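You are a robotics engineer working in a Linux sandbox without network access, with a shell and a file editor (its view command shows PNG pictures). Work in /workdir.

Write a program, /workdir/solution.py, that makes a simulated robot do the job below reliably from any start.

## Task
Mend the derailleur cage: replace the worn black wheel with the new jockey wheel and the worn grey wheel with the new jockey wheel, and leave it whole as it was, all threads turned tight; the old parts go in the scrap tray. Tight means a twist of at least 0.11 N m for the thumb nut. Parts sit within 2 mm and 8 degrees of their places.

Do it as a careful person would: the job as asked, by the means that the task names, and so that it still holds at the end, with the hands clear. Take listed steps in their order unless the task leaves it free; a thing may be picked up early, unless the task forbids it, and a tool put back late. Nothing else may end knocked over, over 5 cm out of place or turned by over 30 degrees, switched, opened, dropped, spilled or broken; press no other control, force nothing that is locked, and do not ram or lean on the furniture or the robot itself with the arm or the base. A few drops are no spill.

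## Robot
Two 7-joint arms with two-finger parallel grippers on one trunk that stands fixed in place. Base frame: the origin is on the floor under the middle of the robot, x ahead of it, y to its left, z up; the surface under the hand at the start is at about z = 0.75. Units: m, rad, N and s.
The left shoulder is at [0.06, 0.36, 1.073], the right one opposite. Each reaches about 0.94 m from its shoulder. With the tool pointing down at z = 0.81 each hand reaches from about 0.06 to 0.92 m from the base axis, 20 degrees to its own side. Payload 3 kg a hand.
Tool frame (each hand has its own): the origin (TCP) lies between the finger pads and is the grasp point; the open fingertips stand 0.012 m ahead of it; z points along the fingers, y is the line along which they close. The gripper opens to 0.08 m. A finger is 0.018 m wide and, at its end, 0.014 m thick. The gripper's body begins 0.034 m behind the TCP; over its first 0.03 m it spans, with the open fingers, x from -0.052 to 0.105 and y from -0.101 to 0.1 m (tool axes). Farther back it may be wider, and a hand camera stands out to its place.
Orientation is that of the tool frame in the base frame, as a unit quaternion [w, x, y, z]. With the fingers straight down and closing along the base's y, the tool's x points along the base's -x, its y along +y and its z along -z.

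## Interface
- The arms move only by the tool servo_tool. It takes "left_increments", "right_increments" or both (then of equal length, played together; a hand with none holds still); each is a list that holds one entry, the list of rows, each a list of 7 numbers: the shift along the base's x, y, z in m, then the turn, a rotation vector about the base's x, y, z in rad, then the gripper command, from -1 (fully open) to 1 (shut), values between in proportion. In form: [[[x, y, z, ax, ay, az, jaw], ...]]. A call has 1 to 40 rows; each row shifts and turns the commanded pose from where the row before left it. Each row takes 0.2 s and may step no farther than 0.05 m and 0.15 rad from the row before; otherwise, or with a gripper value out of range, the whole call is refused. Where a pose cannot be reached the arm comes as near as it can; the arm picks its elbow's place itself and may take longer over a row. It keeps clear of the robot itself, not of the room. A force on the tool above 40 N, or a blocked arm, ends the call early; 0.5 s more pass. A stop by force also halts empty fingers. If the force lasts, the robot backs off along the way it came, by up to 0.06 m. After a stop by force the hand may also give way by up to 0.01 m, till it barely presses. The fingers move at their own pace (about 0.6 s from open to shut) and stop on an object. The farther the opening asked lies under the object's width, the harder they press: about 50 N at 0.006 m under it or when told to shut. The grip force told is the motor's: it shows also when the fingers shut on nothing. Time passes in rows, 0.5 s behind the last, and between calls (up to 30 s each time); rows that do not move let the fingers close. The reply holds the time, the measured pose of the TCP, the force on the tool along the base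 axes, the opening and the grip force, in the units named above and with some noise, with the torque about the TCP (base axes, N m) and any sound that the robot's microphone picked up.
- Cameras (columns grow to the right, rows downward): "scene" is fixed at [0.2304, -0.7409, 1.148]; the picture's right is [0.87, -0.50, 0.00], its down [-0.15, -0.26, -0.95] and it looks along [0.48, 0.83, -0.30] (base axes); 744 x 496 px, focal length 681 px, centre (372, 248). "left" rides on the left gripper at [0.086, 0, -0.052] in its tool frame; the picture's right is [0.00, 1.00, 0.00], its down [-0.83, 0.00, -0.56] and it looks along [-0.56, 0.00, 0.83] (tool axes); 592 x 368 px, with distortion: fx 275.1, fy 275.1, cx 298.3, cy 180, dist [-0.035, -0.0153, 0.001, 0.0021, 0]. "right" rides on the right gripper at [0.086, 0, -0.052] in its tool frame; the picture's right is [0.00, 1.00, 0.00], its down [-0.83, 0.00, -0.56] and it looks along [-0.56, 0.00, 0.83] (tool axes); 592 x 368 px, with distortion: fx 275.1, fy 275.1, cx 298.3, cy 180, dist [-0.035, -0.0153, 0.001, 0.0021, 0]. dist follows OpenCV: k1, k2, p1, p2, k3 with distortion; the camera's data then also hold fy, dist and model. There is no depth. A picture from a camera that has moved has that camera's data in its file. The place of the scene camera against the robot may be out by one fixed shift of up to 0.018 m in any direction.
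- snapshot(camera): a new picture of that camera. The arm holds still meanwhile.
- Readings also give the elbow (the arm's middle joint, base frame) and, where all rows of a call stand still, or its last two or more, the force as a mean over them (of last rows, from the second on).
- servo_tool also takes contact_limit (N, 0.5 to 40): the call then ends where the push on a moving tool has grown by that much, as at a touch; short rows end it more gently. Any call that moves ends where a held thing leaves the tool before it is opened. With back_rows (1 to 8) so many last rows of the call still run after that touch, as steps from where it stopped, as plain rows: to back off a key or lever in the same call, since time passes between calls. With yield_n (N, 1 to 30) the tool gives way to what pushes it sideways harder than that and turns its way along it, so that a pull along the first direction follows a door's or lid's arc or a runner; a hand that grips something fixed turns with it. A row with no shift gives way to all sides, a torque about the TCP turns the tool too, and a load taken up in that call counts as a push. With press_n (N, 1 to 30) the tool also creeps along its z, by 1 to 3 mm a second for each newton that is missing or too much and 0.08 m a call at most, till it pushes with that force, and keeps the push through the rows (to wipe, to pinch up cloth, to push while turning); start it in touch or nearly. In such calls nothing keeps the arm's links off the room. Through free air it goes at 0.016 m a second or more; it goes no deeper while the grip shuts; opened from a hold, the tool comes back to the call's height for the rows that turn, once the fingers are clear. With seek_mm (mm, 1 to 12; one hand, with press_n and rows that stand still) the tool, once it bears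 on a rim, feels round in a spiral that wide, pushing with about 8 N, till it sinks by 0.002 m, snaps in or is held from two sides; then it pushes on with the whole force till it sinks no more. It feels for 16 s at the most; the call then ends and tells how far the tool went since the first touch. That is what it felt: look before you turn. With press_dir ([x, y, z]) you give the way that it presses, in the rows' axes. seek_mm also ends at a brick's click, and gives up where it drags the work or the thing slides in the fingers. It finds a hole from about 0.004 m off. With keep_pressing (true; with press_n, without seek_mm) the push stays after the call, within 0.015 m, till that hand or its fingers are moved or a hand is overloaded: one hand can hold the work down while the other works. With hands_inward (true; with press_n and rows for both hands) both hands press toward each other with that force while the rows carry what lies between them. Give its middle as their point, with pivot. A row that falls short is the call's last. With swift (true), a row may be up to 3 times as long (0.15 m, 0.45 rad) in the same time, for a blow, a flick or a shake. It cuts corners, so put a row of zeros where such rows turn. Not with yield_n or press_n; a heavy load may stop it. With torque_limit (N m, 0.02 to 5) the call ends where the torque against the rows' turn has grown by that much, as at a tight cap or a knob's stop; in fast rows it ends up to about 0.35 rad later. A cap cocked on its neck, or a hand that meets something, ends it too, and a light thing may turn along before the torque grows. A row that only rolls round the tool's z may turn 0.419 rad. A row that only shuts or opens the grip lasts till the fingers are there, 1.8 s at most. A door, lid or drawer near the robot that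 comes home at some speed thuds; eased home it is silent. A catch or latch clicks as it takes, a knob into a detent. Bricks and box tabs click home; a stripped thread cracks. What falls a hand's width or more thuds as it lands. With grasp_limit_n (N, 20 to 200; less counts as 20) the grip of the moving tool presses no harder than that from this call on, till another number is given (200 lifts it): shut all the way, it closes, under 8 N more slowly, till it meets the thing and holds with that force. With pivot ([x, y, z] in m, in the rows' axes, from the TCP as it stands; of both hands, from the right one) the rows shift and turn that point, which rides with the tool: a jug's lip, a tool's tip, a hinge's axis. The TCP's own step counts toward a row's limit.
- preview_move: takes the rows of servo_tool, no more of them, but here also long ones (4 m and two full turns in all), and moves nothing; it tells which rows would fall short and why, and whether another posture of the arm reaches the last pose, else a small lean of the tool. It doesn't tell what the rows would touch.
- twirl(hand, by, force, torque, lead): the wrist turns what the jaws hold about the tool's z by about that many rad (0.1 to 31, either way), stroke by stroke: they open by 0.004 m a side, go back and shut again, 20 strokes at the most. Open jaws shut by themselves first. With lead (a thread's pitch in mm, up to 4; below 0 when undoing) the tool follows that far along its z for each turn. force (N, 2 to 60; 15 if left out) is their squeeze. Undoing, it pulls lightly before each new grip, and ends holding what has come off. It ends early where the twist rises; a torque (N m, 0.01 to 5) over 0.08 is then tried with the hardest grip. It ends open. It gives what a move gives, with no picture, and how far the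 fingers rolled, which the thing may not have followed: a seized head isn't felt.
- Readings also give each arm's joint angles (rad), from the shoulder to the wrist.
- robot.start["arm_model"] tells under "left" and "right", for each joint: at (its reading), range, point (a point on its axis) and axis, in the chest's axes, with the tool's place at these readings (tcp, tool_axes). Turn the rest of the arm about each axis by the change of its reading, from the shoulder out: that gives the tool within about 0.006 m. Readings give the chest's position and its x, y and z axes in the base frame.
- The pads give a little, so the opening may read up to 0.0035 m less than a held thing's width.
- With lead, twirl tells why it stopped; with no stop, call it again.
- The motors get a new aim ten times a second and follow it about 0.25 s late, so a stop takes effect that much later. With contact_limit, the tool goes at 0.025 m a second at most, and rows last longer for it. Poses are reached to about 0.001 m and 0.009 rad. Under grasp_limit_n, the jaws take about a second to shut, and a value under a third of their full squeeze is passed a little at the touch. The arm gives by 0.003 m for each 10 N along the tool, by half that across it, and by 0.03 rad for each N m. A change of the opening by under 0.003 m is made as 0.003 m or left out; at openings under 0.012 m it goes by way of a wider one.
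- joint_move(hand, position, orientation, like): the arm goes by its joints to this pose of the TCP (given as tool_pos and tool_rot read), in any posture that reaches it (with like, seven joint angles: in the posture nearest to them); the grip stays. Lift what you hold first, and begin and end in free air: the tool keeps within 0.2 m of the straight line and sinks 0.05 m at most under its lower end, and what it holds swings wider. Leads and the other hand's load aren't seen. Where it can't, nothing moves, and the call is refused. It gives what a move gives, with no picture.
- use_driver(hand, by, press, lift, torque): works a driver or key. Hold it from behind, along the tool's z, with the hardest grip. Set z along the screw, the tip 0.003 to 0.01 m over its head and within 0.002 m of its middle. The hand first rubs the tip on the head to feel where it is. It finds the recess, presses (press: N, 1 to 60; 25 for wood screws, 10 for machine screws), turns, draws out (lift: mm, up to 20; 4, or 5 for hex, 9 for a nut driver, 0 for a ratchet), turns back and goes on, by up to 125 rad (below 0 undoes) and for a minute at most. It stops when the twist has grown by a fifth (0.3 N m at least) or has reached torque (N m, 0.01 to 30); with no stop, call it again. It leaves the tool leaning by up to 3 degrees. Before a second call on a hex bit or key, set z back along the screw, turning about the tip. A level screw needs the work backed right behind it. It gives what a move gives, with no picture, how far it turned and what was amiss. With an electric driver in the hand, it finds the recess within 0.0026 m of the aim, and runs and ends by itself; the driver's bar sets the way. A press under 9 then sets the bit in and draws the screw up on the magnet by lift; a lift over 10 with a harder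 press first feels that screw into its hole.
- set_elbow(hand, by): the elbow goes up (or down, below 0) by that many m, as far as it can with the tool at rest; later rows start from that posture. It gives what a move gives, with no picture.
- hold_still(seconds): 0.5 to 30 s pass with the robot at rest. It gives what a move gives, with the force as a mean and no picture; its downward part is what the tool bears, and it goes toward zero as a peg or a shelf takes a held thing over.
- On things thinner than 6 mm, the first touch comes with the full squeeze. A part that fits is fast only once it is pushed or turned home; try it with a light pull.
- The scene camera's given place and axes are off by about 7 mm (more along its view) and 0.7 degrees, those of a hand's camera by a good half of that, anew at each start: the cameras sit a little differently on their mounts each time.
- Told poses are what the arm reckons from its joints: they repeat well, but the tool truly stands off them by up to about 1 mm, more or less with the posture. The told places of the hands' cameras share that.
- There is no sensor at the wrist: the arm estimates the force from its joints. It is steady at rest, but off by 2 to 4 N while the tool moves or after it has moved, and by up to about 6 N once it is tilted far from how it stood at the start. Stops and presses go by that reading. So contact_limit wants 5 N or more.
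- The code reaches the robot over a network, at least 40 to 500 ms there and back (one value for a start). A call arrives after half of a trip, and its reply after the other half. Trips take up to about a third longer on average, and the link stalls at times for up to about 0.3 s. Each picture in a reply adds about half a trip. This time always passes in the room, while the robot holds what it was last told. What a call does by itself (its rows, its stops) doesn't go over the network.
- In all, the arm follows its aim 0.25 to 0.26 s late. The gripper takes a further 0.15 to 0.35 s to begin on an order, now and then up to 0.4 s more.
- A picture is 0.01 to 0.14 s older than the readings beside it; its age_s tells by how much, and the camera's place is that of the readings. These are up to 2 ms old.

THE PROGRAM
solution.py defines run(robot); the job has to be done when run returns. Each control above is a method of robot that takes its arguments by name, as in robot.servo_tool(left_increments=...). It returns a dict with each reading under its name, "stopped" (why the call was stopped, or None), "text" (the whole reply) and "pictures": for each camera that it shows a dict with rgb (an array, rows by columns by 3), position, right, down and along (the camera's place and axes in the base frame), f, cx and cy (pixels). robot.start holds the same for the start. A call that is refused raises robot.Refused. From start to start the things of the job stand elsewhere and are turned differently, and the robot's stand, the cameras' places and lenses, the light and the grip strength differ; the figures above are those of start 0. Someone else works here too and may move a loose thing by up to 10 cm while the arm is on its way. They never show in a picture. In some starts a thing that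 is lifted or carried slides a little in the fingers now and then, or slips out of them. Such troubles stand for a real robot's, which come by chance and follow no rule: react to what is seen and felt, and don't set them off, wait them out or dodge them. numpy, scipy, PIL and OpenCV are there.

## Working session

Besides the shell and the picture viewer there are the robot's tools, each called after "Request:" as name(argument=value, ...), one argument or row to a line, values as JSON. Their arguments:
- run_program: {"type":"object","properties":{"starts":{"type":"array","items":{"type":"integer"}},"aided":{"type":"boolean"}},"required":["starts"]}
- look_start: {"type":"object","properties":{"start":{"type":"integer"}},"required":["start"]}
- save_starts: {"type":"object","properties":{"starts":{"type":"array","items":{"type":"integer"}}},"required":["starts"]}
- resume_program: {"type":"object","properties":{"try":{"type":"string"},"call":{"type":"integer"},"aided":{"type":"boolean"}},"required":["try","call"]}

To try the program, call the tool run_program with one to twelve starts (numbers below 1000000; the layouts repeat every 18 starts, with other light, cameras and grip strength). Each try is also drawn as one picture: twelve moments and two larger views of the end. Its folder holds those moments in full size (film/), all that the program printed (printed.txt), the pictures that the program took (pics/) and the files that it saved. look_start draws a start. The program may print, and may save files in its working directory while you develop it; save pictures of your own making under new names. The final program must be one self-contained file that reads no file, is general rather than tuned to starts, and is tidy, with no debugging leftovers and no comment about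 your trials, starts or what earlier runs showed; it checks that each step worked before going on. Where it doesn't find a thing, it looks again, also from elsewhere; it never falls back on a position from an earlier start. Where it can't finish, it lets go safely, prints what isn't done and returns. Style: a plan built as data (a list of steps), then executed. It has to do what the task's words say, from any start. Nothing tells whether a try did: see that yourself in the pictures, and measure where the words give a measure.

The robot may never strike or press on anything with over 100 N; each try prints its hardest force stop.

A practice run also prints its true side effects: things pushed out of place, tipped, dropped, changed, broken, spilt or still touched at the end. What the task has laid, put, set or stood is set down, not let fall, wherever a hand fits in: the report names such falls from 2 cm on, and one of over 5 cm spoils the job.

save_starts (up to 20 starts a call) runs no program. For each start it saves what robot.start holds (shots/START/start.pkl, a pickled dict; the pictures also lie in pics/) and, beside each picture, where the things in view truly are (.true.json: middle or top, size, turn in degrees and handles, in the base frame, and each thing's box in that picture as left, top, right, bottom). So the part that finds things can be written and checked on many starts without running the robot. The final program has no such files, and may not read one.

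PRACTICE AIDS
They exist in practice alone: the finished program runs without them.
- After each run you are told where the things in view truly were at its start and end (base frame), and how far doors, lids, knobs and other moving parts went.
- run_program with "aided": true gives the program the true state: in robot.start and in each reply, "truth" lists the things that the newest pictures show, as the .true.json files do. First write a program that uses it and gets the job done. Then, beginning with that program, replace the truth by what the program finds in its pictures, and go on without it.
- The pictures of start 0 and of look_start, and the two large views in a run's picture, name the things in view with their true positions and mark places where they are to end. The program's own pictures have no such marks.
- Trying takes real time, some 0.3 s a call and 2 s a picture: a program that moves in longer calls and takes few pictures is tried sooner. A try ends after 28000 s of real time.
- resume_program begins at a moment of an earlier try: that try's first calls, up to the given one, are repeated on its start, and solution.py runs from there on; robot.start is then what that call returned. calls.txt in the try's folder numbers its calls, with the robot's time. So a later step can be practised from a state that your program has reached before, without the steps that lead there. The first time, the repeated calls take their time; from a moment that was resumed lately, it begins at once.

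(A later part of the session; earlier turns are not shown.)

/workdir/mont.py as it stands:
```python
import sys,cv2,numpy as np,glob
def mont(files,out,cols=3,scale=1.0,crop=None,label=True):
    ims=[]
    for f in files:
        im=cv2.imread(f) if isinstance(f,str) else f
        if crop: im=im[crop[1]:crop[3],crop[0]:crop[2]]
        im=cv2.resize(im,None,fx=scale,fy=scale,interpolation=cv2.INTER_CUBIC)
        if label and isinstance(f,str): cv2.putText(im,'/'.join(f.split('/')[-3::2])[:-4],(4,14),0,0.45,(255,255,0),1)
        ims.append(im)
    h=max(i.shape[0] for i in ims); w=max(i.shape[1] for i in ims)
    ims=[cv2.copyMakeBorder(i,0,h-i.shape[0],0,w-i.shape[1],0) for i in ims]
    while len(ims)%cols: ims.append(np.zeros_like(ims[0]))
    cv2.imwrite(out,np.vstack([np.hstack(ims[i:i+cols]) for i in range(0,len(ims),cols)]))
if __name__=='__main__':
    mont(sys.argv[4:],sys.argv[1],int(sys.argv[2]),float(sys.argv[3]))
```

```bash
cd /workdir; cat runs/006_start15/printed.txt | head -30; ls runs/006_start15/pics | head -40; python3 mont.py tmp/m.png 2 1.0 runs/006_start15/film/06_121s.png runs/006_start15/film/07_149s.png runs/006_start15/film/08_167s.png runs/006_start15/film/11_267s.png
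```

```text
000_left.json
000_left.png
000_right.json
000_right.png
000_scene.json
000_scene.png
032_left.json
032_left.png
040_left.json
040_left.png
043_left.json
043_left.png
047_left.json
047_left.png
052_left.json
052_left.png
057_left.json
057_left.png
061_left.json
061_left.png
066_left.json
066_left.png
070_left.json
070_left.png
076_left.json
076_left.png
088_left.json
088_left.png
096_left.json
096_left.png
104_left.json
104_left.png
112_left.json
112_left.png
120_left.json
120_left.png
128_left.json
128_left.png
136_left.json
136_left.png
```

View /workdir/tmp/m.png

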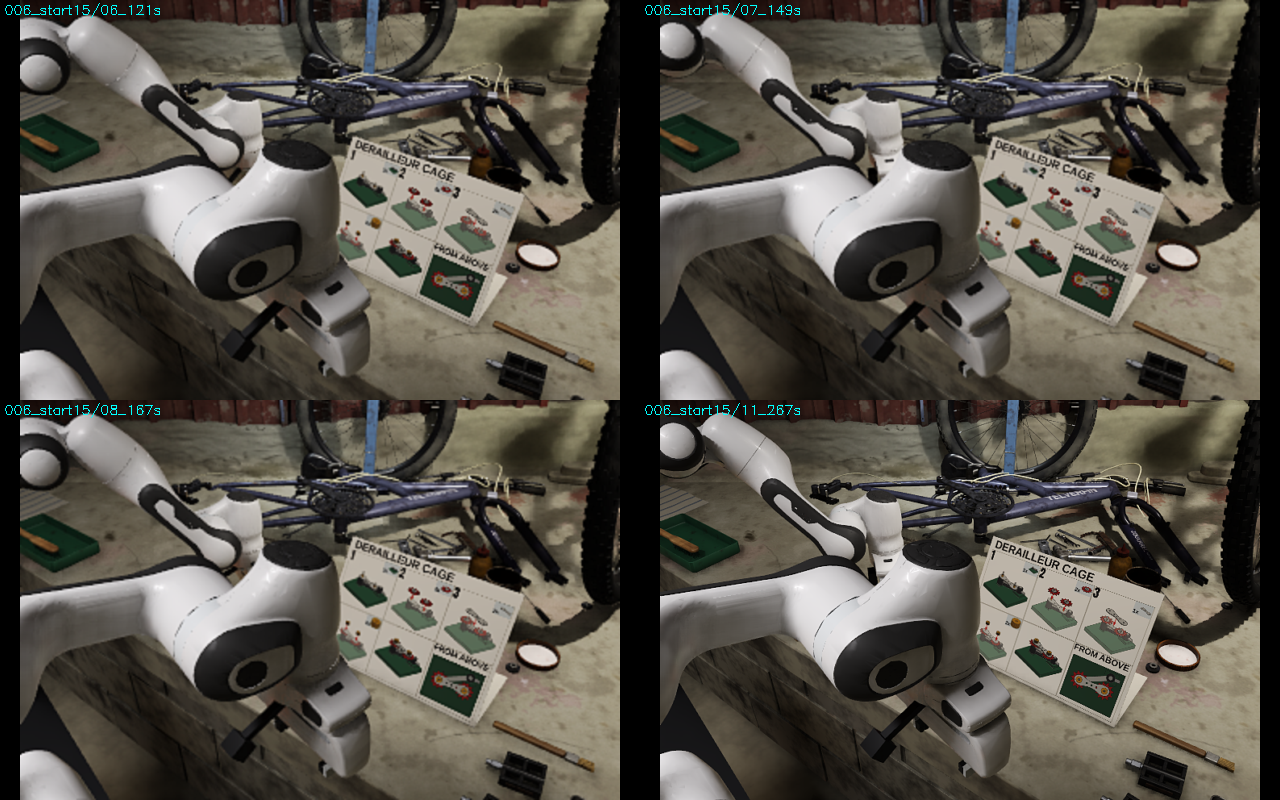

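```bash
cd /workdir; python3 mont.py tmp/m.png 2 1.0 runs/006_start15/pics/057_left.png runs/006_start15/pics/061_left.png runs/006_start15/pics/066_left.png runs/006_start15/pics/070_left.png; grep -n "TRUTH rear\|^on" runs/006_start4/log.txt | cut -c1-200 | head -40
```

```text
23:   TRUTH rear derailleur [0.572, 0.204, 0.789] -113.0 0 [0.75, 0.827]
33:   TRUTH rear derailleur [0.572, 0.204, 0.789] -113.0 0 [0.75, 0.827]
41:   TRUTH rear derailleur [0.572, 0.204, 0.789] -113.0 0 [0.75, 0.827]
51:   TRUTH rear derailleur [0.571, 0.205, 0.789] -112.0 0 [0.75, 0.827]
61:   TRUTH rear derailleur [0.571, 0.205, 0.789] -112.0 0 [0.75, 0.827]
71:   TRUTH rear derailleur [0.571, 0.205, 0.789] -112.0 0 [0.75, 0.827]
77:on rt 378 t 119.2 p [0.5837, 0.2378, 0.8357] err [ 0.1 -0.4  1.4] rerr [ 0.002 -0.002 -1.788] F [1.2, 0.4, -0.4] T [0.01, 0.26, -0.05] w 0.0164 19.2 j7 1.421 stopped in row 3 (left hand): the torqu
80:   TRUTH rear derailleur [0.571, 0.206, 0.789] -112.0 0 [0.75, 0.827]
83:on rt 391 t 123.2 p [0.5841, 0.2381, 0.8356] err [0.4 0.3 0.5] rerr [-0.002  0.002 -1.939] F [-0.2, 0.2, -1.1] T [0.14, -0.05, -0.01] w 0.0164 17.8 j7 1.353 stopped in row 4 (left hand): the torque
86:   TRUTH rear derailleur [0.571, 0.206, 0.789] -112.0 0 [0.75, 0.827]
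89:on rt 405 t 127.6 p [0.5835, 0.2382, 0.8356] err [-0.6  0.1  0.6] rerr [-0.    -0.    -2.247] F [1.4, -0.1, -0.8] T [0.25, 0.3, 0.05] w 0.0164 18.8 j7 1.068 stopped in row 5 (left hand): the torque
92:   TRUTH rear derailleur [0.571, 0.206, 0.789] -112.0 0 [0.75, 0.827]
95:on rt 416 t 131.9 p [0.5837, 0.2384, 0.8356] err [0.2 0.2 0.6] rerr [-0.    -0.002 -1.986] F [1.3, -0.8, 1.4] T [0.05, 0.12, 0.02] w 0.0172 18.5 j7 1.272 stopped in row 4 (left hand): the torque gr
98:   TRUTH rear derailleur [0.571, 0.206, 0.789] -112.0 0 [0.75, 0.827]
101:on rt 428 t 136.0 p [0.5839, 0.2388, 0.8357] err [0.2 0.4 0.7] rerr [-0.    0.   -1.98] F [1.4, -0.4, -1.3] T [0.39, 0.23, 0.12] w 0.0164 17.0 j7 1.299 stopped in row 4 (left hand): the torque gre
104:   TRUTH rear derailleur [0.571, 0.206, 0.789] -112.0 0 [0.75, 0.827]
107:on rt 443 t 140.6 p [0.5834, 0.2387, 0.8355] err [-0.5 -0.1  0.4] rerr [-0.002 -0.    -2.548] F [0.6, -0.7, -2.2] T [0.11, 0.23, 0.07] w 0.0164 18.9 j7 0.785 stopped in row 5 (left hand): the torq
110:   TRUTH rear derailleur [0.571, 0.206, 0.789] -112.0 0 [0.75, 0.827]
113:on rt 455 t 145.3 p [0.5834, 0.2385, 0.8357] err [ 0.  -0.2  0.8] rerr [-0.003  0.001 -2.15 ] F [0.6, -1.6, -1.3] T [0.04, 0.2, 0.02] w 0.0164 17.7 j7 1.096 stopped in row 5 (left hand): the torqu
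116:   TRUTH rear derailleur [0.571, 0.206, 0.789] -112.0 0 [0.75, 0.827]
122:   TRUTH rear derailleur [0.571, 0.206, 0.789] -112.0 0 [0.75, 0.827]
132:   TRUTH rear derailleur [0.571, 0.206, 0.789] -112.0 0 [0.75, 0.827]
141:   TRUTH rear derailleur [0.571, 0.206, 0.789] -112.0 0 [0.75, 0.827]
150:   TRUTH rear derailleur [0.571, 0.206, 0.789] -112.0 0 [0.75, 0.827]
159:   TRUTH rear derailleur [0.571, 0.206, 0.789] -112.0 0 [0.75, 0.827]
168:   TRUTH rear derailleur [0.57, 0.206, 0.789] -111.0 0 [0.75, 0.827]
177:   TRUTH rear derailleur [0.57, 0.206, 0.789] -111.0 0 [0.75, 0.827]
186:   TRUTH rear derailleur [0.57, 0.206, 0.789] -111.0 0 [0.75, 0.827]
207:   TRUTH rear derailleur [0.57, 0.206, 0.789] -111.0 0 [0.75, 0.827]
```

View /workdir/tmp/m.png

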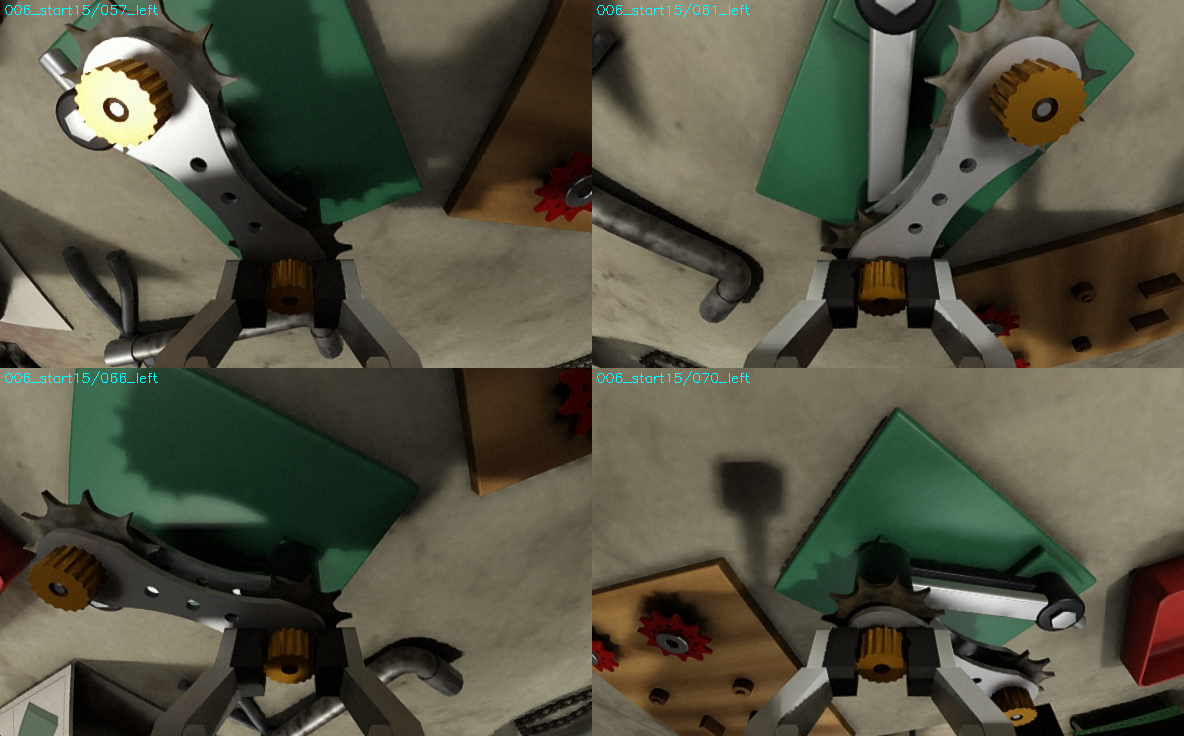

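```bash
cd /workdir; python3 mont.py tmp/m.png 2 1.0 runs/006_start15/pics/076_left.png runs/006_start15/pics/088_left.png; grep -n -i "stop\b\|force\|40 N\|push" runs/006_start15/log.txt | grep -v "torque grew" | cut -c1-300; sed -n 70,78p runs/006_start15/log.txt | cut -c1-900
```

```text
29:down rt 257 t 82.3 p [0.6886, 0.2047, 0.8394] err [ 0.  -0.6  6.9] rerr [ 0.002 -0.001 -0.002] F [-1.8, 0.2, -0.7] T [-0.01, -0.09, -0.01] w 0.0158 43.9 j7 0.717 stopped in row 4 (left hand): the force on the tool changed by as much as was asked; the commanded pose now lies on the row's line, as 
roll rt 441 t 133.3 p [0.6868, 0.2059, 0.8298] err [ 0.   0.6 -0.3] rerr [0.002 0.001 0.007] F [-0.9, -0.7, -1.4] T [0.06, -0.04, 0.07] w 0.0276 0.1 j7 1.33 None []
on rt 463 t 137.7 p [0.6857, 0.2056, 0.8297] err [-1.1  0.3  0.2] rerr [ 0.006  0.    -0.013] F [-4.7, 2.9, 2.5] T [-0.01, 0.13, -0.08] w 0.0173 16.2 j7 -2.704 None []
   TRUTH thumb nut [0.687, 0.206, 0.826] 179.0 0 [0.821, 0.831]
   TRUTH thumb nut [0.633, 0.155, 0.823] -137.0 0 [0.818, 0.828]
   TRUTH rear derailleur [0.66, 0.181, 0.789] -137.0 0 [0.75, 0.827]
move rt 470 t 139.3 p [0.6857, 0.2055, 0.8297] err [-1.1  0.2  0.2] rerr [ 0.006  0.    -0.017] F [0.6, 1.0, -0.2] T [-0.01, 0.16, -0.04] w 0.0271 0.2 j7 -2.709 None []
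roll rt 487 t 142.6 p [0.6872, 0.2061, 0.83] err [0.4 0.8 0.5] rerr [-0.005  0.     0.001] F [-1.1, 4.1, 2.3] T [-0.34, 0.01, -0.04] w 0.0276 0.1 j7 1.061 None []
on rt 497 t 148.6 p [0.6868, 0.2056, 0.8295] err [0.  0.3 0.6] rerr [ 0.001 -0.003 -0.003] F [-1.0, 1.1, -0.7] T [0.06, -0.06, 0.09] w 0.0 0.0 j7 -2.965 stopped in row 14 (left hand): the torque grew by the amount asked; the commanded pose is now the measured one ['stopped in row 14 (left hand): the torque grew by the amount asked; the commanded pose is now the measured one']
   TRUTH thumb nut [0.721, 0.183, 0.826] 163.0 0 [0.821, 0.831]
```

View /workdir/tmp/m.png

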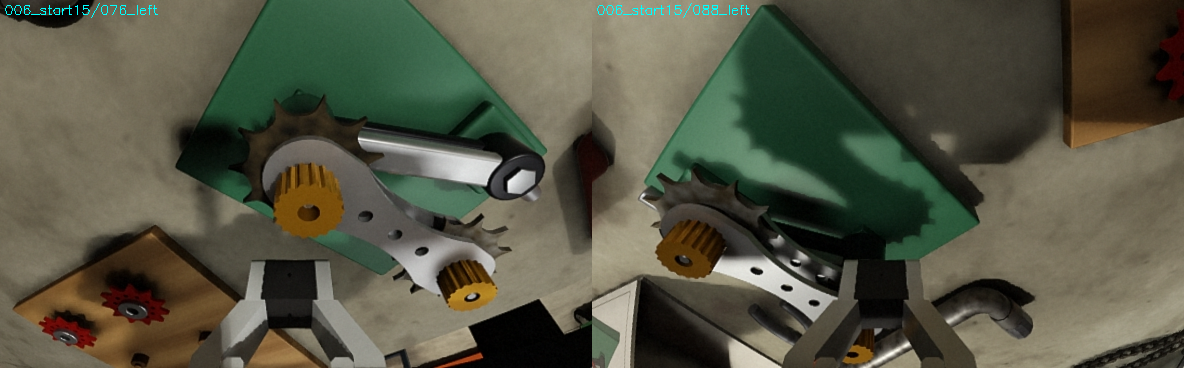

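```bash
cd /workdir; sed -n 24,72p runs/006_start4/log.txt | grep -v "TRUTH thumb nut \[0.55" | cut -c1-210
```

```text
regrip rt 237 t 78.4 p [0.5861, 0.237, 0.8355] err [ 0.1  0.  -0.5] rerr [-0.     0.     0.002] F [2.6, -2.2, 0.5] T [0.3, 0.51, 0.04] w 0.0168 49.3 j7 0.719 None []
HOME [0.5861 0.237  0.8355]
up rt 240 t 79.6 p [0.5861, 0.2369, 0.8463] err [ 0.1 -0.1 -0.7] rerr [-0.     0.     0.002] F [1.1, -2.2, -0.1] T [0.39, 0.29, 0.08] w 0.0168 49.2 j7 0.717 None []
over rt 242 t 80.6 p [0.5861, 0.2367, 0.8424] err [ 0.  -0.3 -0.1] rerr [-0.     0.     0.002] F [1.0, 0.8, -0.1] T [0.12, 0.24, -0.14] w 0.0168 48.7 j7 0.717 None []
TRY thumb nut (0, 0, 0) actual off [ 0.1 -0.3 -6.9]
down rt 247 t 82.0 p [0.5859, 0.2372, 0.8353] err [-0.2  0.2  2.8] rerr [-0.002 -0.     0.002] F [0.9, 0.3, -1.5] T [-0.03, 0.13, 0.29] w 0.0168 49.4 j7 0.717 stopped in row 4 (left hand): the force on the tool
   got [0.1 0.3 0.2]
   TRUTH thumb nut [0.587, 0.238, 0.828] 151.0 0 [0.823, 0.833]
   TRUTH rear derailleur [0.572, 0.204, 0.789] -113.0 0 [0.75, 0.827]
up rt 252 t 83.3 p [0.5856, 0.2376, 0.8469] err [-0.3  0.4 -0.1] rerr [0.002 0.    0.   ] F [2.1, 1.0, -0.1] T [0.03, 0.15, -0.09] w 0.0168 48.8 j7 0.716 None []
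over rt 255 t 84.3 p [0.5851, 0.2368, 0.8427] err [-0.1 -0.   0.2] rerr [-0.    -0.     0.002] F [2.6, 1.6, -0.5] T [-0.02, 0.39, 0.1] w 0.0168 49.1 j7 0.717 None []
TRY thumb nut (0.8, 0, 0) actual off [ 0.9 -0.  -7.2]
down rt 259 t 85.8 p [0.585, 0.2371, 0.8354] err [-0.2  0.3  2.9] rerr [-0.    -0.     0.002] F [1.4, 1.0, -2.0] T [0.05, 0.2, 0.14] w 0.016 48.9 j7 0.719 stopped in row 4 (left hand): the force on the tool cha
   got [0.9 0.3 0.1]
   TRUTH thumb nut [0.586, 0.238, 0.828] 139.0 0 [0.823, 0.833]
   TRUTH rear derailleur [0.572, 0.204, 0.789] -113.0 0 [0.75, 0.827]
up rt 265 t 87.1 p [0.5855, 0.2368, 0.8472] err [ 0.5 -0.3  0.2] rerr [0. 0. 0.] F [1.6, 0.3, -2.5] T [0.09, 0.19, -0.02] w 0.016 49.0 j7 0.716 None []
over rt 267 t 88.1 p [0.5854, 0.2383, 0.8426] err [1.  0.  0.1] rerr [-0.     0.     0.002] F [0.6, 0.0, -1.9] T [0.21, 0.28, 0.05] w 0.016 49.5 j7 0.716 None []
TRY thumb nut (0, 1.3, 0) actual off [-0.9  0.9 -7.1]
down rt 271 t 89.5 p [0.5853, 0.2377, 0.8396] err [ 0.9 -0.6  7.1] rerr [-0.     0.     0.002] F [1.1, -1.2, -0.6] T [0.24, 0.28, 0.13] w 0.016 48.9 j7 0.716 stopped in row 4 (left hand): the force on the tool 
   got [-0.5  0.4 -4.1]
seek rt 288 t 93.7 p [0.5843, 0.2379, 0.8354] err [-1.   0.2 -4.2] rerr [ 0.003 -0.003 -0.002] F [0.8, -0.9, 0.6] T [-0.06, 0.33, 0.17] w 0.016 48.3 j7 0.717 stopped in row 3 (left hand): it sank and bears agai
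   seek got [0.3 1.  0.1]
   TRUTH thumb nut [0.586, 0.239, 0.828] 139.0 0 [0.823, 0.833]
   TRUTH rear derailleur [0.571, 0.205, 0.789] -112.0 0 [0.75, 0.827]
up rt 293 t 95.1 p [0.584, 0.2379, 0.8472] err [-0.3  0.   0.2] rerr [0. 0. 0.] F [0.2, 1.3, -0.8] T [-0.2, 0.15, 0.05] w 0.016 49.0 j7 0.714 None []
over rt 295 t 96.1 p [0.5852, 0.2391, 0.843] err [-0.7  0.4  0.5] rerr [ 0.003 -0.003  0.   ] F [1.5, 0.9, 0.1] T [0.05, 0.33, 0.01] w 0.016 49.2 j7 0.712 None []
TRY thumb nut (-1.8, 0, 0) actual off [-1.3  0.7 -7.5]
down rt 299 t 97.3 p [0.5854, 0.2389, 0.8401] err [-0.5  0.2  7.6] rerr [ 0.003 -0.003  0.   ] F [1.0, 0.3, 1.1] T [0.05, 0.27, -0.04] w 0.016 48.8 j7 0.714 stopped in row 3 (left hand): the force on the tool c
   got [-1.4  0.4 -4.6]
seek rt 323 t 103.5 p [0.5836, 0.2382, 0.8352] err [-1.8 -0.7 -4.9] rerr [-0.006  0.007  0.   ] F [1.6, -0.2, 0.9] T [0.1, 0.3, 0.1] w 0.016 49.0 j7 0.707 stopped in row 3 (left hand): it sank and bears again, 
   seek got [0.5 0.6 0.3]
   TRUTH thumb nut [0.585, 0.239, 0.828] 139.0 0 [0.823, 0.833]
   TRUTH rear derailleur [0.571, 0.205, 0.789] -112.0 0 [0.75, 0.827]
up rt 329 t 104.8 p [0.5839, 0.238, 0.8466] err [ 0.3 -0.2 -0.4] rerr [-0.001 -0.002  0.   ] F [0.8, 0.9, -1.5] T [-0.04, 0.17, 0.11] w 0.016 49.2 j7 0.703 None []
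over rt 331 t 105.8 p [0.585, 0.2358, 0.8422] err [ 0.3 -0.2 -0.3] rerr [ 0.003 -0.003 -0.002] F [0.1, 1.3, -0.9] T [-0.05, 0.2, 0.07] w 0.016 48.7 j7 0.717 None []
TRY thumb nut (0, -2.5, 0) actual off [-0.2 -2.8 -6.7]
down rt 335 t 107.1 p [0.5851, 0.2358, 0.84] err [ 0.4 -0.2  7.5] rerr [ 0.003 -0.003 -0.002] F [0.5, 0.4, 0.1] T [0.25, 0.19, 0.08] w 0.016 49.1 j7 0.719 stopped in row 3 (left hand): the force on the tool cha
   got [-0.3 -2.8 -4.5]
seek rt 362 t 113.7 p [0.5836, 0.2382, 0.8354] err [-1.5  2.4 -4.6] rerr [-0.003  0.003  0.006] F [-0.2, 0.2, -1.0] T [0.16, 0.2, 0.07] w 0.016 48.7 j7 0.716 stopped in row 3 (left hand): it sank and bears agai
   seek got [ 0.  -0.   0.1]
   TRUTH thumb nut [0.585, 0.24, 0.828] 139.0 0 [0.823, 0.833]
   TRUTH rear derailleur [0.571, 0.205, 0.789] -112.0 0 [0.75, 0.827]
move rt 366 t 114.7 p [0.5836, 0.2382, 0.8354] err [0.  0.  0.5] rerr [0. 0. 0.] F [-0.4, 0.1, -0.8] T [0.17, 0.2, 0.06] w 0.016 49.6 j7 0.716 None []
```

```bash
cd /workdir; grep -E "^A |^B |^C " runs/006_start3/log.txt | paste - - - - - - - - - - | cut -c1-400; tail -n 75 runs/006_start3/log.txt | grep -E "^move|left_joint|left_elbow|stopped|short" | cut -c1-220
```

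```text
A plain [-0.3  0.3 -0.3]	A corr [-0.4  0.3 -0.2]	A corr [ 0.7 -1.   0. ]	A down [ 0.9 -0.9 -8.3]	B dither [-0.3 -0.4 -0.5]	B down [-0.2 -0.2 -8.6]	C loop [ 0.3 -0.2 -0.9]	C loop [-0.6  0.5  0.8]	C loop [0.1 0.3 0.1]	C down [ 0.2  0.  -8.7]
A plain [-1.1  0.1 -0.3]	A corr [ 0.2 -0.3 -0.2]	A corr [ 0.2 -0.3 -0.1]	A down [ 0.2 -0.2 -8.3]	B dither [-0.9  0.1 -0.6]	B down [-0.8 -0.  -8.6]	C loop [-1.3 -0.  -0.9]	C loop [ 0.4 -0.1  0.1]	C loop [0.1 0.3 0.3]	C down [ 0.2  0.2 -7.8]
A plain [-0.9 -0.1 -0.9]	A corr [0.2 0.2 0.3]	A corr [0.2 0.1 0.2]	A down [-0.1 -0.1 -8.8]	B dither [-0.7  0.2 -1.1]	B down [-1.2  0.2 -9.6]	C loop [-0.1  0.1 -1.5]	C loop [-0.3 -0.1  0.3]	C loop [ 0.  -0.5  0. ]	C down [-0.2 -0.4 -8.2]
A plain [-0.6 -0.4 -1.6]	A corr [0.3 0.  0.9]	A corr [ 0.2 -0.1 -0.6]	A down [-0.   0.  -8.5]	B dither [-0.8 -0.4 -0.7]	B down [-0.9 -0.3 -9.4]	C loop [-1.3 -0.7 -1.2]	C loop [ 0.5  0.2 -0.2]	C loop [ 0.4 -0.1  0.4]	C down [ 0.4  0.1 -8.2]
A plain [-0.3 -1.1 -1.1]	A corr [-0.3 -0.2 -0.3]	A corr [ 0.4  0.2 -0.4]	A down [ 0.2  0.  -7.7]	B dither [-0.6 -1.  -1.8]	B down [-0.7 -0.9 -9.6]	C loop [-0.4 -1.  -1.3]	C loop [-0.1 -0.1 -0.6]	C loop [ 0.6 -0.2  0.2]	C down [ 0.3 -0.2 -7.6]
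A plain [-0.2 -1.4 -1.7]	A corr [-0.6 -0.3 -0.4]	A corr [ 0.4 -0.3  0.5]	A down [ 0.6 -0.2 -8.1]	B dither [-0.8 -0.6 -1.8]	B down [-0.5 -0.6 -9.3]	C loop [-0.3 -1.1 -1.3]	C loop [ 0.4 -0.  -0.8]	C loop [-0.6  0.7  0.3]	C down [-0.4  0.5 -7.5]
left_joint angles: [-0.075, 1.19, 0.415, 1.044, -0.695, 0.407, -2.793]
left_elbow: [0.383, 0.351, 1.1201]
move rt 245 t 181.1 p [0.6992, 0.1996, 0.8969] err [-0.8 -0.4 -3.1] rerr [ 0.001 -0.008  0.004] F [1.2, 0.0, 2.3] T [0.1, 0.03, -0.09] w 0.0799 0.0 j7 -2.8 None []
move rt 250 t 184.8 p [0.6995, 0.1989, 0.8972] err [-0.5 -1.1 -2.8] rerr [-0.001 -0.004  0.   ] F [-0.7, -1.0, 1.3] T [0.04, -0.17, -0.03] w 0.0799 0.1 j7 0.026 None []
move rt 259 t 190.8 p [0.8593, 0.1495, 0.8474] err [-0.7 -0.5 -2.6] rerr [ 0.003  0.001 -0.001] F [-1.1, -2.3, 2.5] T [0.26, -0.2, -0.05] w 0.0799 0.0 j7 -2.855 None []
left_joint angles: [-0.059, 1.098, 0.492, 1.138, -0.63, 0.682, -2.855]
left_elbow: [0.376, 0.3401, 1.152]
move rt 266 t 194.3 p [0.6993, 0.1991, 0.8966] err [-0.7 -0.9 -3.4] rerr [-0.    -0.002  0.002] F [0.3, -1.3, 2.3] T [0.16, 0.01, -0.03] w 0.0799 0.0 j7 -2.864 None []
move rt 271 t 198.2 p [0.6994, 0.1989, 0.8971] err [-0.6 -1.1 -2.9] rerr [0.002 0.002 0.005] F [-0.8, -0.9, 2.2] T [0.12, -0.16, -0.05] w 0.0799 0.1 j7 0.079 None []
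move rt 281 t 204.5 p [0.83, 0.1992, 0.8175] err [-0.  -0.8 -2.5] rerr [ 0.002 -0.002  0.003] F [-0.7, -0.5, 2.1] T [0.04, -0.05, -0.02] w 0.0799 0.1 j7 -2.962 None []
left_joint angles: [-0.047, 1.194, 0.496, 0.916, -0.511, 1.133, -2.962]
left_elbow: [0.3821, 0.3361, 1.1219]
move rt 288 t 208.2 p [0.6993, 0.1988, 0.8973] err [-0.7 -1.2 -2.7] rerr [ 0.002 -0.002  0.003] F [-0.8, -2.9, 1.8] T [0.39, -0.06, -0.01] w 0.0799 0.1 j7 -2.819 None []
```

```bash
cd /workdir; for s in 10 14; do echo == $s; grep -E "HOME|TRY|got|^seek|TRUTH (cage|worn|new)|40 N|above|blocked" runs/006_start$s/log.txt | cut -c1-170; done
```

```text
== 10
move rt 247 t 85.9 p [0.4679, 0.4194, 0.7721] err [ 1.4 -0.3 12.1] rerr [ 0.002 -0.     0.004] F [1.4, 0.8, 1.6] T [0.01, 0.12, 0.06] w 0.0158 49.1 j7 -0.229 stopped in r
move rt 493 t 170.9 p [0.4706, 0.3194, 0.7724] err [-1.2 -0.4 12.4] rerr [-0.006  0.002 -0.004] F [1.2, 0.2, 2.0] T [-0.08, 0.14, 0.07] w 0.0158 49.3 j7 0.037 stopped in 
HOME [0.6251 0.0934 0.8229]
TRY cage plate (0, 0, 0) actual off [  0.6   0.7 -13.4]
down rt 525 t 185.4 p [0.625, 0.0939, 0.8227] err [-0.1  0.5  2.8] rerr [-0.003 -0.006 -0.   ] F [0.9, 0.4, 2.5] T [-0.15, 0.14, 0.21] w 0.0169 48.7 j7 -1.086 stopped in 
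   got [ 0.5 -0.2  0.2]
   TRUTH cage plate [0.625, 0.093, 0.817] -96.0 0 [0.815, 0.818]
TRY cage plate (0.8, 0, 0) actual off [  1.1   0.1 -13.8]
down rt 539 t 189.5 p [0.6261, 0.0945, 0.8348] err [ 1.  -0.2 14.9] rerr [ 0.002  0.004 -0.   ] F [0.6, 2.1, 1.2] T [-0.06, 0.36, -0.03] w 0.0169 49.3 j7 -1.093 stopped i
   got [  0.7   1.  -11.9]
seek rt 555 t 193.4 p [0.6247, 0.0939, 0.8226] err [ -1.4  -0.6 -12.2] rerr [ 0.001 -0.004 -0.   ] F [1.6, 0.1, 3.2] T [0.06, 0.33, 0.01] w 0.0169 48.6 j7 -1.082 stopped 
   seek got [-0.  -0.3  0.3]
   TRUTH cage plate [0.625, 0.093, 0.817] -96.0 0 [0.815, 0.818]
TRY cage plate (0, 1.3, 0) actual off [ -0.2   1.3 -14.5]
down rt 568 t 197.6 p [0.6258, 0.0932, 0.834] err [-0.2 -0.6 14.1] rerr [ 0.003 -0.    -0.   ] F [-0.3, 0.0, 2.2] T [0.12, 0.11, -0.04] w 0.0169 49.3 j7 -1.087 stopped in
   got [ -0.6   1.2 -11.1]
seek rt 580 t 200.8 p [0.6251, 0.0935, 0.8226] err [ -0.7   0.3 -11.4] rerr [0.001 0.001 0.001] F [0.1, 1.4, 4.2] T [-0.08, 0.18, 0.12] w 0.0169 49.2 j7 -1.08 stopped in 
   seek got [-0.4  0.4  0.3]
   TRUTH cage plate [0.625, 0.093, 0.817] -96.0 0 [0.815, 0.818]
TRY cage plate (0, 0, 1.5) actual off [ -0.3   0.  -14. ]
down rt 595 t 205.1 p [0.6251, 0.0934, 0.8341] err [ 0.  -0.1 14.2] rerr [ 0.001  0.001 -0.002] F [0.0, 0.3, 2.1] T [0.07, -0.07, 0.07] w 0.0169 48.6 j7 -1.065 stopped in
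   got [ -0.1   0.  -11.2]
seek rt 608 t 208.4 p [0.6249, 0.0939, 0.8223] err [ -0.2   0.5 -11.8] rerr [ 0.013 -0.005 -0.021] F [0.8, -0.4, 2.5] T [-0.02, 0.16, 0.18] w 0.0169 48.9 j7 -1.068 stoppe
   seek got [ 0.4 -0.2  0.6]
   TRUTH cage plate [0.625, 0.094, 0.817] -96.0 0 [0.815, 0.818]
TRY cage plate (-1.8, 0, 0) actual off [ -2.    0.4 -13.3]
down rt 621 t 212.3 p [0.6247, 0.0914, 0.8346] err [-0.  -0.7 14.7] rerr [-0.004 -0.001  0.004] F [3.2, 1.4, 1.5] T [-0.08, 0.39, 0.05] w 0.0169 48.6 j7 -1.084 stopped in
   got [ -2.5   0.1 -11.7]
seek rt 643 t 217.3 p [0.6249, 0.094, 0.8217] err [  0.2   2.6 -12.9] rerr [ 0.003 -0.003 -0.01 ] F [0.8, 1.6, 2.2] T [-0.04, 0.15, 0.13] w 0.0167 48.9 j7 -1.087 stopped 
   seek got [ 0.1 -0.   1.2]
   TRUTH cage plate [0.625, 0.093, 0.817] -96.0 0 [0.815, 0.818]
TRY cage plate (0, -2, 1) actual off [ -0.2  -2.1 -14. ]
down rt 656 t 221.5 p [0.6234, 0.0938, 0.8335] err [ 0.5 -0.4 13.6] rerr [ 0.001 -0.004  0.001] F [0.2, 1.2, 1.5] T [-0.13, 0.05, -0.06] w 0.0167 48.6 j7 -1.065 stopped i
   got [ -0.4  -1.5 -10.6]
seek rt 670 t 225.3 p [0.6251, 0.0935, 0.8214] err [  1.7  -0.3 -12.1] rerr [-0.013  0.002 -0.024] F [1.0, 0.7, 1.6] T [0.06, 0.17, 0.04] w 0.0166 48.8 j7 -1.093 stopped 
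   seek got [-0.5  0.3  1.5]
   TRUTH cage plate [0.625, 0.093, 0.817] -96.0 0 [0.815, 0.818]
move rt 694 t 233.8 p [0.5171, 0.3724, 0.7771] err [ 0.   0.1 12.1] rerr [-0.     0.003 -0.   ] F [0.9, 0.4, 2.2] T [0.06, 0.1, 0.07] w 0.0166 48.8 j7 -1.419 stopped in r
   TRUTH cage plate [0.517, 0.372, 0.772] -87.0 0 [0.771, 0.773]
HOME [0.6293 0.1296 0.8184]
TRY worn black wheel (0, 0, 0) actual off [  0.6   0.5 -24.3]
down rt 724 t 249.5 p [0.6291, 0.1294, 0.8274] err [-0.2 -0.2 12. ] rerr [-0.004 -0.001  0.001] F [1.1, 1.1, 2.1] T [-0.1, 0.37, 0.11] w 0.0468 48.5 j7 -1.122 stopped in 
   got [-0.2 -0.2 -9. ]
seek rt 732 t 252.5 p [0.6286, 0.1293, 0.8181] err [-0.5 -0.1 -9.3] rerr [0. 0. 0.] F [-0.6, 0.3, 2.3] T [0.05, 0.22, -0.08] w 0.0468 48.9 j7 -1.117 stopped in row 3 (lef
   seek got [-0.4 -0.7  0.3]
   TRUTH worn black wheel [0.629, 0.129, 0.81] -97.0 0 [0.806, 0.815]
TRY worn black wheel (0.8, 0, 0) actual off [  1.4   0.3 -24.5]
down rt 746 t 258.6 p [0.6291, 0.1296, 0.8183] err [ 0.4 -0.5  2.9] rerr [-0.004 -0.001  0.001] F [-0.2, -0.1, 1.8] T [0.04, -0.05, 0.26] w 0.0468 49.5 j7 -1.117 stopped 
   got [0.4 0.5 0.1]
   TRUTH worn black wheel [0.629, 0.129, 0.811] -97.0 0 [0.806, 0.815]
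TRY worn black wheel (0, 1.3, 0) actual off [  0.3   1.2 -23.9]
down rt 758 t 263.9 p [0.6305, 0.1295, 0.8276] err [ 0.1  0.  12.2] rerr [0.01  0.001 0.001] F [1.3, 1.0, 1.5] T [-0.01, 0.21, 0.1] w 0.0468 49.5 j7 -1.112 stopped in row
   got [ 0.   1.4 -9.2]
seek rt 770 t 268.3 p [0.6289, 0.1295, 0.8182] err [-1.6  0.  -9.4] rerr [0. 0. 0.] F [1.4, -0.4, 3.1] T [0.33, 0.35, -0.01] w 0.0468 48.9 j7 -1.105 stopped in row 3 (lef
   seek got [-0.1 -0.2  0.2]
   TRUTH worn black wheel [0.629, 0.129, 0.811] -97.0 0 [0.806, 0.815]
TRY worn black wheel (-1.8, 0, 0) actual off [ -1.5   0.8 -24.2]
down rt 782 t 273.7 p [0.6294, 0.1277, 0.8276] err [ 0.7 -0.  12.2] rerr [-0.004 -0.001  0.001] F [0.4, 0.0, 1.2] T [-0.07, 0.06, 0.11] w 0.0468 48.8 j7 -1.117 stopped in
   got [-1.7  0.7 -9.2]
seek rt 794 t 278.0 p [0.6291, 0.1294, 0.8181] err [-0.3  1.7 -9.5] rerr [ 0.001 -0.001 -0.001] F [1.6, -0.3, 1.4] T [0.17, 0.19, 0.07] w 0.0468 48.8 j7 -1.114 stopped in
   seek got [-0.1  0.2  0.3]
   TRUTH worn black wheel [0.629, 0.129, 0.811] -97.0 0 [0.806, 0.815]
TRY worn black wheel (0, -2.5, 0) actual off [  0.7  -2.6 -24.5]
down rt 805 t 283.3 p [0.6271, 0.1297, 0.8277] err [ 0.5  0.  12.3] rerr [-0.003 -0.003 -0.   ] F [1.3, 0.2, 1.3] T [0.04, 0.25, 0.07] w 0.0468 49.1 j7 -1.115 stopped in 
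   got [ 0.1 -2.  -9.3]
seek rt 819 t 288.4 p [0.6287, 0.1293, 0.8178] err [ 1.6 -0.4 -9.9] rerr [0.006 0.003 0.   ] F [1.2, 1.6, 3.0] T [0.03, 0.19, 0.2] w 0.0468 48.4 j7 -1.11 stopped in row 3
   seek got [-0.1 -0.4  0.6]
   TRUTH worn black wheel [0.629, 0.129, 0.81] -97.0 0 [0.806, 0.815]
TRY worn black wheel (3.2, 0, 0) actual off [  3.5   0.1 -24.7]
down rt 829 t 292.9 p [0.6296, 0.1326, 0.8393] err [ 0.6  0.1 23.9] rerr [ 0.003 -0.    -0.   ] F [-0.2, 0.1, 1.7] T [0.08, 0.08, 0.05] w 0.0468 49.3 j7 -1.126 stopped in
   got [  3.4   0.6 -20.9]
seek rt 840 t 297.2 p [0.6281, 0.1311, 0.8272] err [ -1.5  -1.5 -12.1] rerr [-0.002 -0.004 -0.   ] F [0.7, -0.3, 3.2] T [0.3, 0.31, 0.11] w 0.0468 48.7 j7 -1.115 stopped 
   seek got [ 1.7 -0.8 -8.8]
   TRUTH worn black wheel [0.628, 0.131, 0.82] -97.0 2 [0.814, 0.826]
   TRUTH new jockey wheel [0.626, 0.093, 0.863] 177.0 0 [0.858, 0.868]
   TRUTH new jockey wheel [0.657, 0.333, 0.771] -87.0 0 [0.767, 0.776]
== 14
move rt 268 t 92.8 p [0.4252, 0.4454, 0.7714] err [-0.2  0.7 11.4] rerr [ 0.002  0.    -0.   ] F [0.4, -1.0, 1.2] T [0.14, 0.06, 0.18] w 0.0159 43.1 j7 -0.279 stopped in 
move rt 521 t 185.9 p [0.4414, 0.3462, 0.7729] err [ 0.3  0.2 12.9] rerr [-0.002 -0.002  0.004] F [0.6, -1.6, -0.9] T [0.1, 0.1, 0.15] w 0.0159 42.5 j7 -0.026 stopped in 
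HOME [0.6654 0.1688 0.8231]
TRY cage plate (0, 0, 0) actual off [  0.1   0.3 -13.8]
down rt 562 t 203.0 p [0.6658, 0.1689, 0.8229] err [0.4 0.1 2.8] rerr [-0.002 -0.001 -0.001] F [0.0, -1.0, 0.0] T [0.06, 0.13, 0.06] w 0.017 42.5 j7 0.822 stopped in row 
   got [-0.4 -0.1  0.2]
   TRUTH cage plate [0.665, 0.169, 0.817] -149.0 0 [0.815, 0.818]
TRY cage plate (0.8, 0, 0) actual off [  1.   -0.5 -14. ]
down rt 582 t 209.0 p [0.6652, 0.1682, 0.8229] err [ 0.1 -0.3  2.8] rerr [-0.002 -0.001 -0.001] F [-2.2, -0.7, -0.1] T [-0.06, -0.14, 0.09] w 0.017 42.3 j7 0.822 stopped 
   got [ 0.9 -0.3  0.2]
   TRUTH cage plate [0.665, 0.168, 0.817] -149.0 0 [0.815, 0.818]
TRY cage plate (0, 1.3, 0) actual off [ -0.1   1.8 -14.3]
down rt 603 t 214.9 p [0.6646, 0.169, 0.8227] err [ 0.1 -0.3  2.6] rerr [-0.004 -0.001  0.004] F [-1.8, -0.3, 0.3] T [0.08, -0.26, 0.03] w 0.017 43.4 j7 0.824 stopped in 
   got [0.1 1.  0.4]
   TRUTH cage plate [0.664, 0.169, 0.817] -149.0 0 [0.815, 0.818]
TRY cage plate (0, 0, 1.5) actual off [  0.1   0.5 -14.4]
down rt 625 t 220.9 p [0.6647, 0.1685, 0.8229] err [ 0.1 -0.5  2.8] rerr [ 0.003  0.005 -0.01 ] F [0.3, -1.3, -0.3] T [0.11, 0.01, -0.07] w 0.017 42.8 j7 0.843 stopped in
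   got [ 0.2 -0.5  0.2]
   TRUTH cage plate [0.664, 0.168, 0.817] -148.0 0 [0.815, 0.818]
TRY cage plate (-1.8, 0, 0) actual off [ -2.    0.8 -13.8]
down rt 647 t 226.9 p [0.6655, 0.1695, 0.8229] err [-0.7  0.1  2.8] rerr [ 0.002 -0.001  0.006] F [-0.5, -1.0, 0.0] T [0.06, -0.06, 0.02] w 0.017 42.9 j7 0.831 stopped in
   got [-1.2  0.4  0.2]
   TRUTH cage plate [0.665, 0.169, 0.817] -149.0 0 [0.815, 0.818]
TRY cage plate (0, -2, 1) actual off [ -0.8  -1.6 -13.2]
down rt 665 t 232.1 p [0.6672, 0.1684, 0.8347] err [ 0.7  0.6 14.6] rerr [ 0.002 -0.001 -0.004] F [-0.8, -0.3, -2.0] T [-0.03, -0.18, -0.03] w 0.017 42.8 j7 0.84 stopped 
   got [ -0.9  -1.8 -11.6]
seek rt 683 t 236.8 p [0.6654, 0.1685, 0.8225] err [ -1.8   0.1 -12.2] rerr [ 0.002 -0.008  0.002] F [0.5, 0.3, -0.3] T [-0.07, -0.09, 0.03] w 0.017 42.8 j7 0.845 stopped
   seek got [ 0.6 -0.8  0.6]
   TRUTH cage plate [0.665, 0.168, 0.817] -148.0 0 [0.815, 0.818]
move rt 715 t 247.1 p [0.4806, 0.4025, 0.7781] err [-0.  -0.4 13.1] rerr [ 0.003  0.    -0.004] F [-0.6, -2.0, -1.2] T [0.04, -0.07, 0.12] w 0.017 43.3 j7 1.379 stopped i
   TRUTH cage plate [0.481, 0.402, 0.772] -81.0 0 [0.771, 0.773]
HOME [0.6954 0.1874 0.8178]
TRY worn black wheel (0, 0, 0) actual off [  1.    0.1 -24.6]
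down rt 753 t 266.1 p [0.6949, 0.1862, 0.8272] err [-0.5 -1.2 12.4] rerr [-0.002  0.001  0.006] F [-0.4, -1.3, 0.2] T [0.01, 0.14, 0.11] w 0.0468 43.8 j7 0.77 stopped in 
   got [ 1.  -0.8 -9.4]
seek rt 764 t 269.7 p [0.6956, 0.187, 0.8179] err [ 0.7  0.8 -9.3] rerr [ 0.004  0.001 -0.   ] F [-1.1, -1.8, -0.3] T [0.14, -0.01, 0.27] w 0.0468 43.1 j7 0.77 stopped in
   seek got [ 0.  -0.4 -0.1]
   TRUTH worn black wheel [0.696, 0.187, 0.811] -149.0 0 [0.806, 0.815]
up rt 771 t 272.5 p [0.6954, 0.1878, 0.8444] err [-0.2  0.8 -1.1] rerr [0. 0. 0.] F [-0.1, -1.0, -1.8] T [0.06, 0.08, -0.01] w 0.0467 42.9 j7 0.773 None ['stops so far: 1
over rt 775 t 273.8 p [0.6953, 0.1865, 0.8411] err [ 0.4 -0.1 -0.7] rerr [-0.001 -0.004 -0.003] F [-0.7, -1.8, -1.3] T [0.18, 0.04, 0.17] w 0.0467 42.6 j7 0.768 None ['st
TRY worn black wheel (0.8, 0, 0) actual off [  0.5  -0.3 -23.3]
down rt 780 t 276.1 p [0.6953, 0.1871, 0.8269] err [ 0.4  0.5 12.1] rerr [ 0.001 -0.004 -0.003] F [-0.5, -1.3, -1.4] T [0.0, 0.11, 0.1] w 0.0467 42.6 j7 0.766 stopped in 
   got [ 0.2  0.2 -9.1]
seek rt 799 t 282.5 p [0.6952, 0.1878, 0.8178] err [-0.1  0.7 -9.1] rerr [ 0.001 -0.002  0.   ] F [0.4, -0.9, -2.4] T [-0.05, 0.19, 0.12] w 0.0467 42.9 j7 0.764 stopped i
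   seek got [-0.1  0.9  0. ]
   TRUTH worn black wheel [0.695, 0.188, 0.811] -149.0 0 [0.806, 0.815]
up rt 807 t 285.3 p [0.6951, 0.1877, 0.8455] err [-0.1 -0.1 -0. ] rerr [-0.002 -0.001 -0.   ] F [1.1, -1.6, -1.5] T [0.0, 0.25, 0.04] w 0.0467 43.2 j7 0.768 None ['stops 
over rt 809 t 286.6 p [0.6941, 0.1882, 0.8417] err [-0.4 -0.7 -0.1] rerr [-0.    -0.006 -0.003] F [0.8, -1.8, -0.5] T [0.11, 0.15, 0.13] w 0.0467 42.9 j7 0.766 None ['sto
TRY worn black wheel (0, 1.3, 0) actual off [  0.7   0.9 -23.9]
down rt 815 t 289.1 p [0.6948, 0.1882, 0.8272] err [ 0.3 -0.7 12.4] rerr [-0.    -0.006 -0.003] F [0.8, -1.4, -2.1] T [0.08, 0.0, 0.13] w 0.0467 41.9 j7 0.764 stopped in 
   got [ 0.1  0.5 -9.4]
seek rt 833 t 295.1 p [0.6958, 0.1876, 0.8177] err [ 1.  -0.6 -9.5] rerr [-0.002  0.008  0.01 ] F [0.2, -0.9, -0.8] T [-0.02, 0.0, 0.05] w 0.0467 42.8 j7 0.77 stopped in 
   seek got [-0.4 -0.5  0.1]
   TRUTH worn black wheel [0.696, 0.188, 0.811] -148.0 0 [0.806, 0.815]
up rt 841 t 297.9 p [0.696, 0.1877, 0.846] err [0.2 0.1 0.5] rerr [0. 0. 0.] F [0.2, 0.4, -1.5] T [-0.04, -0.18, -0.07] w 0.0467 42.6 j7 0.771 None ['stops so far: 1, the
over rt 844 t 299.1 p [0.6976, 0.1885, 0.8418] err [ 0.3 -0.   0. ] rerr [-0.002  0.001 -0.003] F [-1.0, -0.8, -0.4] T [0.07, -0.27, 0.06] w 0.0467 42.5 j7 0.761 None ['s
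TRY worn black wheel (-1.8, 0, 0) actual off [ -2.   -0.2 -24. ]
down rt 847 t 300.8 p [0.6978, 0.1883, 0.8387] err [ 0.5 -0.2 23.9] rerr [-0.002  0.001 -0.003] F [-0.8, -1.5, -0.1] T [0.17, -0.21, 0.09] w 0.0467 42.7 j7 0.761 stopped 
   got [ -2.1  -0.4 -20.9]
seek rt 856 t 304.1 p [0.697, 0.1885, 0.8271] err [ -0.8   0.2 -11.6] rerr [0. 0. 0.] F [-1.7, -1.4, 1.7] T [0.27, -0.2, 0.22] w 0.0467 43.1 j7 0.759 stopped in row 3 (le
   seek got [-1.5  0.2 -9.3]
   TRUTH worn black wheel [0.697, 0.189, 0.82] -149.0 1 [0.815, 0.825]
up rt 863 t 306.5 p [0.697, 0.1887, 0.8453] err [ 0.   0.2 -0.2] rerr [0. 0. 0.] F [0.1, -2.5, -2.0] T [0.27, 0.05, -0.02] w 0.0467 43.0 j7 0.761 None ['stops so far: 1, 
over rt 865 t 307.8 p [0.6974, 0.1859, 0.842] err [0.3 0.4 0.2] rerr [-0.002  0.001 -0.003] F [-0.7, -2.2, -1.3] T [0.14, 0.05, 0.1] w 0.0467 43.1 j7 0.766 None ['stops s
TRY worn black wheel (0, -2.5, 0) actual off [ -0.5  -2.3 -24.2]
down rt 869 t 309.5 p [0.6976, 0.1859, 0.839] err [ 0.5  0.4 24.2] rerr [-0.002  0.001 -0.003] F [-0.1, -1.1, -1.4] T [0.07, -0.03, 0.04] w 0.0467 42.7 j7 0.766 stopped i
   got [ -0.7  -2.4 -21.2]
seek rt 878 t 312.9 p [0.6969, 0.1864, 0.8274] err [ -0.7   0.5 -11.6] rerr [ 0.001 -0.004  0.   ] F [0.4, -3.0, 0.2] T [0.41, 0.09, 0.0] w 0.0467 43.1 j7 0.764 stopped i
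   seek got [-0.3 -1.6 -9.6]
   TRUTH worn black wheel [0.697, 0.186, 0.82] -149.0 1 [0.815, 0.825]
up rt 885 t 315.3 p [0.6967, 0.1862, 0.845] err [-0.2 -0.2 -0.5] rerr [0. 0. 0.] F [0.1, -2.1, -2.1] T [0.3, 0.0, -0.08] w 0.0467 42.6 j7 0.766 None ['stops so far: 1, th
over rt 887 t 316.6 p [0.6934, 0.1857, 0.8422] err [ 0.3 -0.3  0.4] rerr [-0.001 -0.002 -0.003] F [-0.4, -1.9, -1.5] T [0.32, -0.08, 0.11] w 0.0467 42.8 j7 0.768 None ['s
TRY worn black wheel (3.2, 0, 0) actual off [  3.   -0.4 -24.4]
down rt 894 t 319.0 p [0.694, 0.186, 0.8275] err [ 0.9  0.  12.7] rerr [-0.001 -0.002 -0.003] F [1.4, 0.0, -1.0] T [0.17, -0.02, 0.12] w 0.0467 42.6 j7 0.766 stopped in r
   got [ 2.4 -0.4 -9.7]
seek rt 911 t 324.9 p [0.6956, 0.1873, 0.8178] err [ 1.6  1.3 -9.7] rerr [ 0.004 -0.001  0.   ] F [-0.2, -0.8, 0.0] T [0.11, -0.07, 0.04] w 0.0467 43.0 j7 0.766 stopped i
   seek got [ 0.3 -0.2  0. ]
   TRUTH worn black wheel [0.696, 0.188, 0.811] -149.0 0 [0.806, 0.815]
move rt 916 t 326.9 p [0.6955, 0.1873, 0.8177] err [-0.1  0.  -0.1] rerr [0. 0. 0.] F [0.1, -0.8, -0.3] T [0.09, -0.09, 0.02] w 0.0597 0.1 j7 0.766 None ['stops so far: 1
move rt 918 t 328.2 p [0.6956, 0.1876, 0.877] err [ 0.   0.3 -0.8] rerr [0. 0. 0.] F [0.1, -1.7, -1.0] T [0.01, -0.12, 0.07] w 0.0597 0.0 j7 0.771 None ['stops so far: 1,
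move rt 922 t 331.1 p [0.608, 0.4698, 0.87] err [-0.  -0.2  0. ] rerr [-0.006 -0.002  0.004] F [0.3, -0.9, -2.2] T [0.21, 0.03, 0.05] w 0.0597 0.0 j7 -0.237 None ['stops 
move rt 924 t 332.4 p [0.6085, 0.4707, 0.8101] err [0.5 0.7 0.1] rerr [-0.004 -0.002 -0.004] F [-0.8, -0.5, -2.3] T [0.01, -0.09, 0.03] w 0.0597 0.1 j7 -0.257 None ['stop
move rt 927 t 334.6 p [0.6081, 0.4705, 0.778] err [0.1 0.5 0. ] rerr [-0.004 -0.002 -0.004] F [-0.6, -1.3, -1.6] T [0.03, -0.15, 0.18] w 0.0597 0.1 j7 -0.262 None ['stops
move rt 931 t 336.4 p [0.608, 0.4704, 0.7781] err [-0.   0.4  0.1] rerr [-0.004 -0.002 -0.004] F [-0.5, -1.3, -1.7] T [0.02, -0.15, 0.18] w 0.0482 43.4 j7 -0.262 None ['s
move rt 939 t 339.1 p [0.6081, 0.4704, 0.7975] err [ 0.1  0.4 -0.5] rerr [-0.004 -0.002 -0.004] F [-1.1, -1.2, -3.9] T [0.08, -0.27, -0.06] w 0.0482 42.7 j7 -0.257 None [
move rt 943 t 341.1 p [0.6074, 0.4704, 0.8569] err [-0.6  0.4 -1.1] rerr [-0.004  0.    -0.002] F [0.1, -1.5, -1.3] T [-0.02, -0.12, 0.15] w 0.0482 43.1 j7 -0.243 None ['
move rt 952 t 344.8 p [0.6656, 0.1685, 0.8701] err [ 0.6 -0.5  0.1] rerr [-0.005 -0.004 -0.003] F [-0.9, -1.3, -2.8] T [0.11, -0.14, 0.1] w 0.0482 43.0 j7 0.81 None ['sto
   TRUTH new jockey wheel [0.666, 0.169, 0.863] -50.0 0 [0.858, 0.868]
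   TRUTH new jockey wheel [0.623, 0.379, 0.771] -81.0 0 [0.767, 0.776]
```

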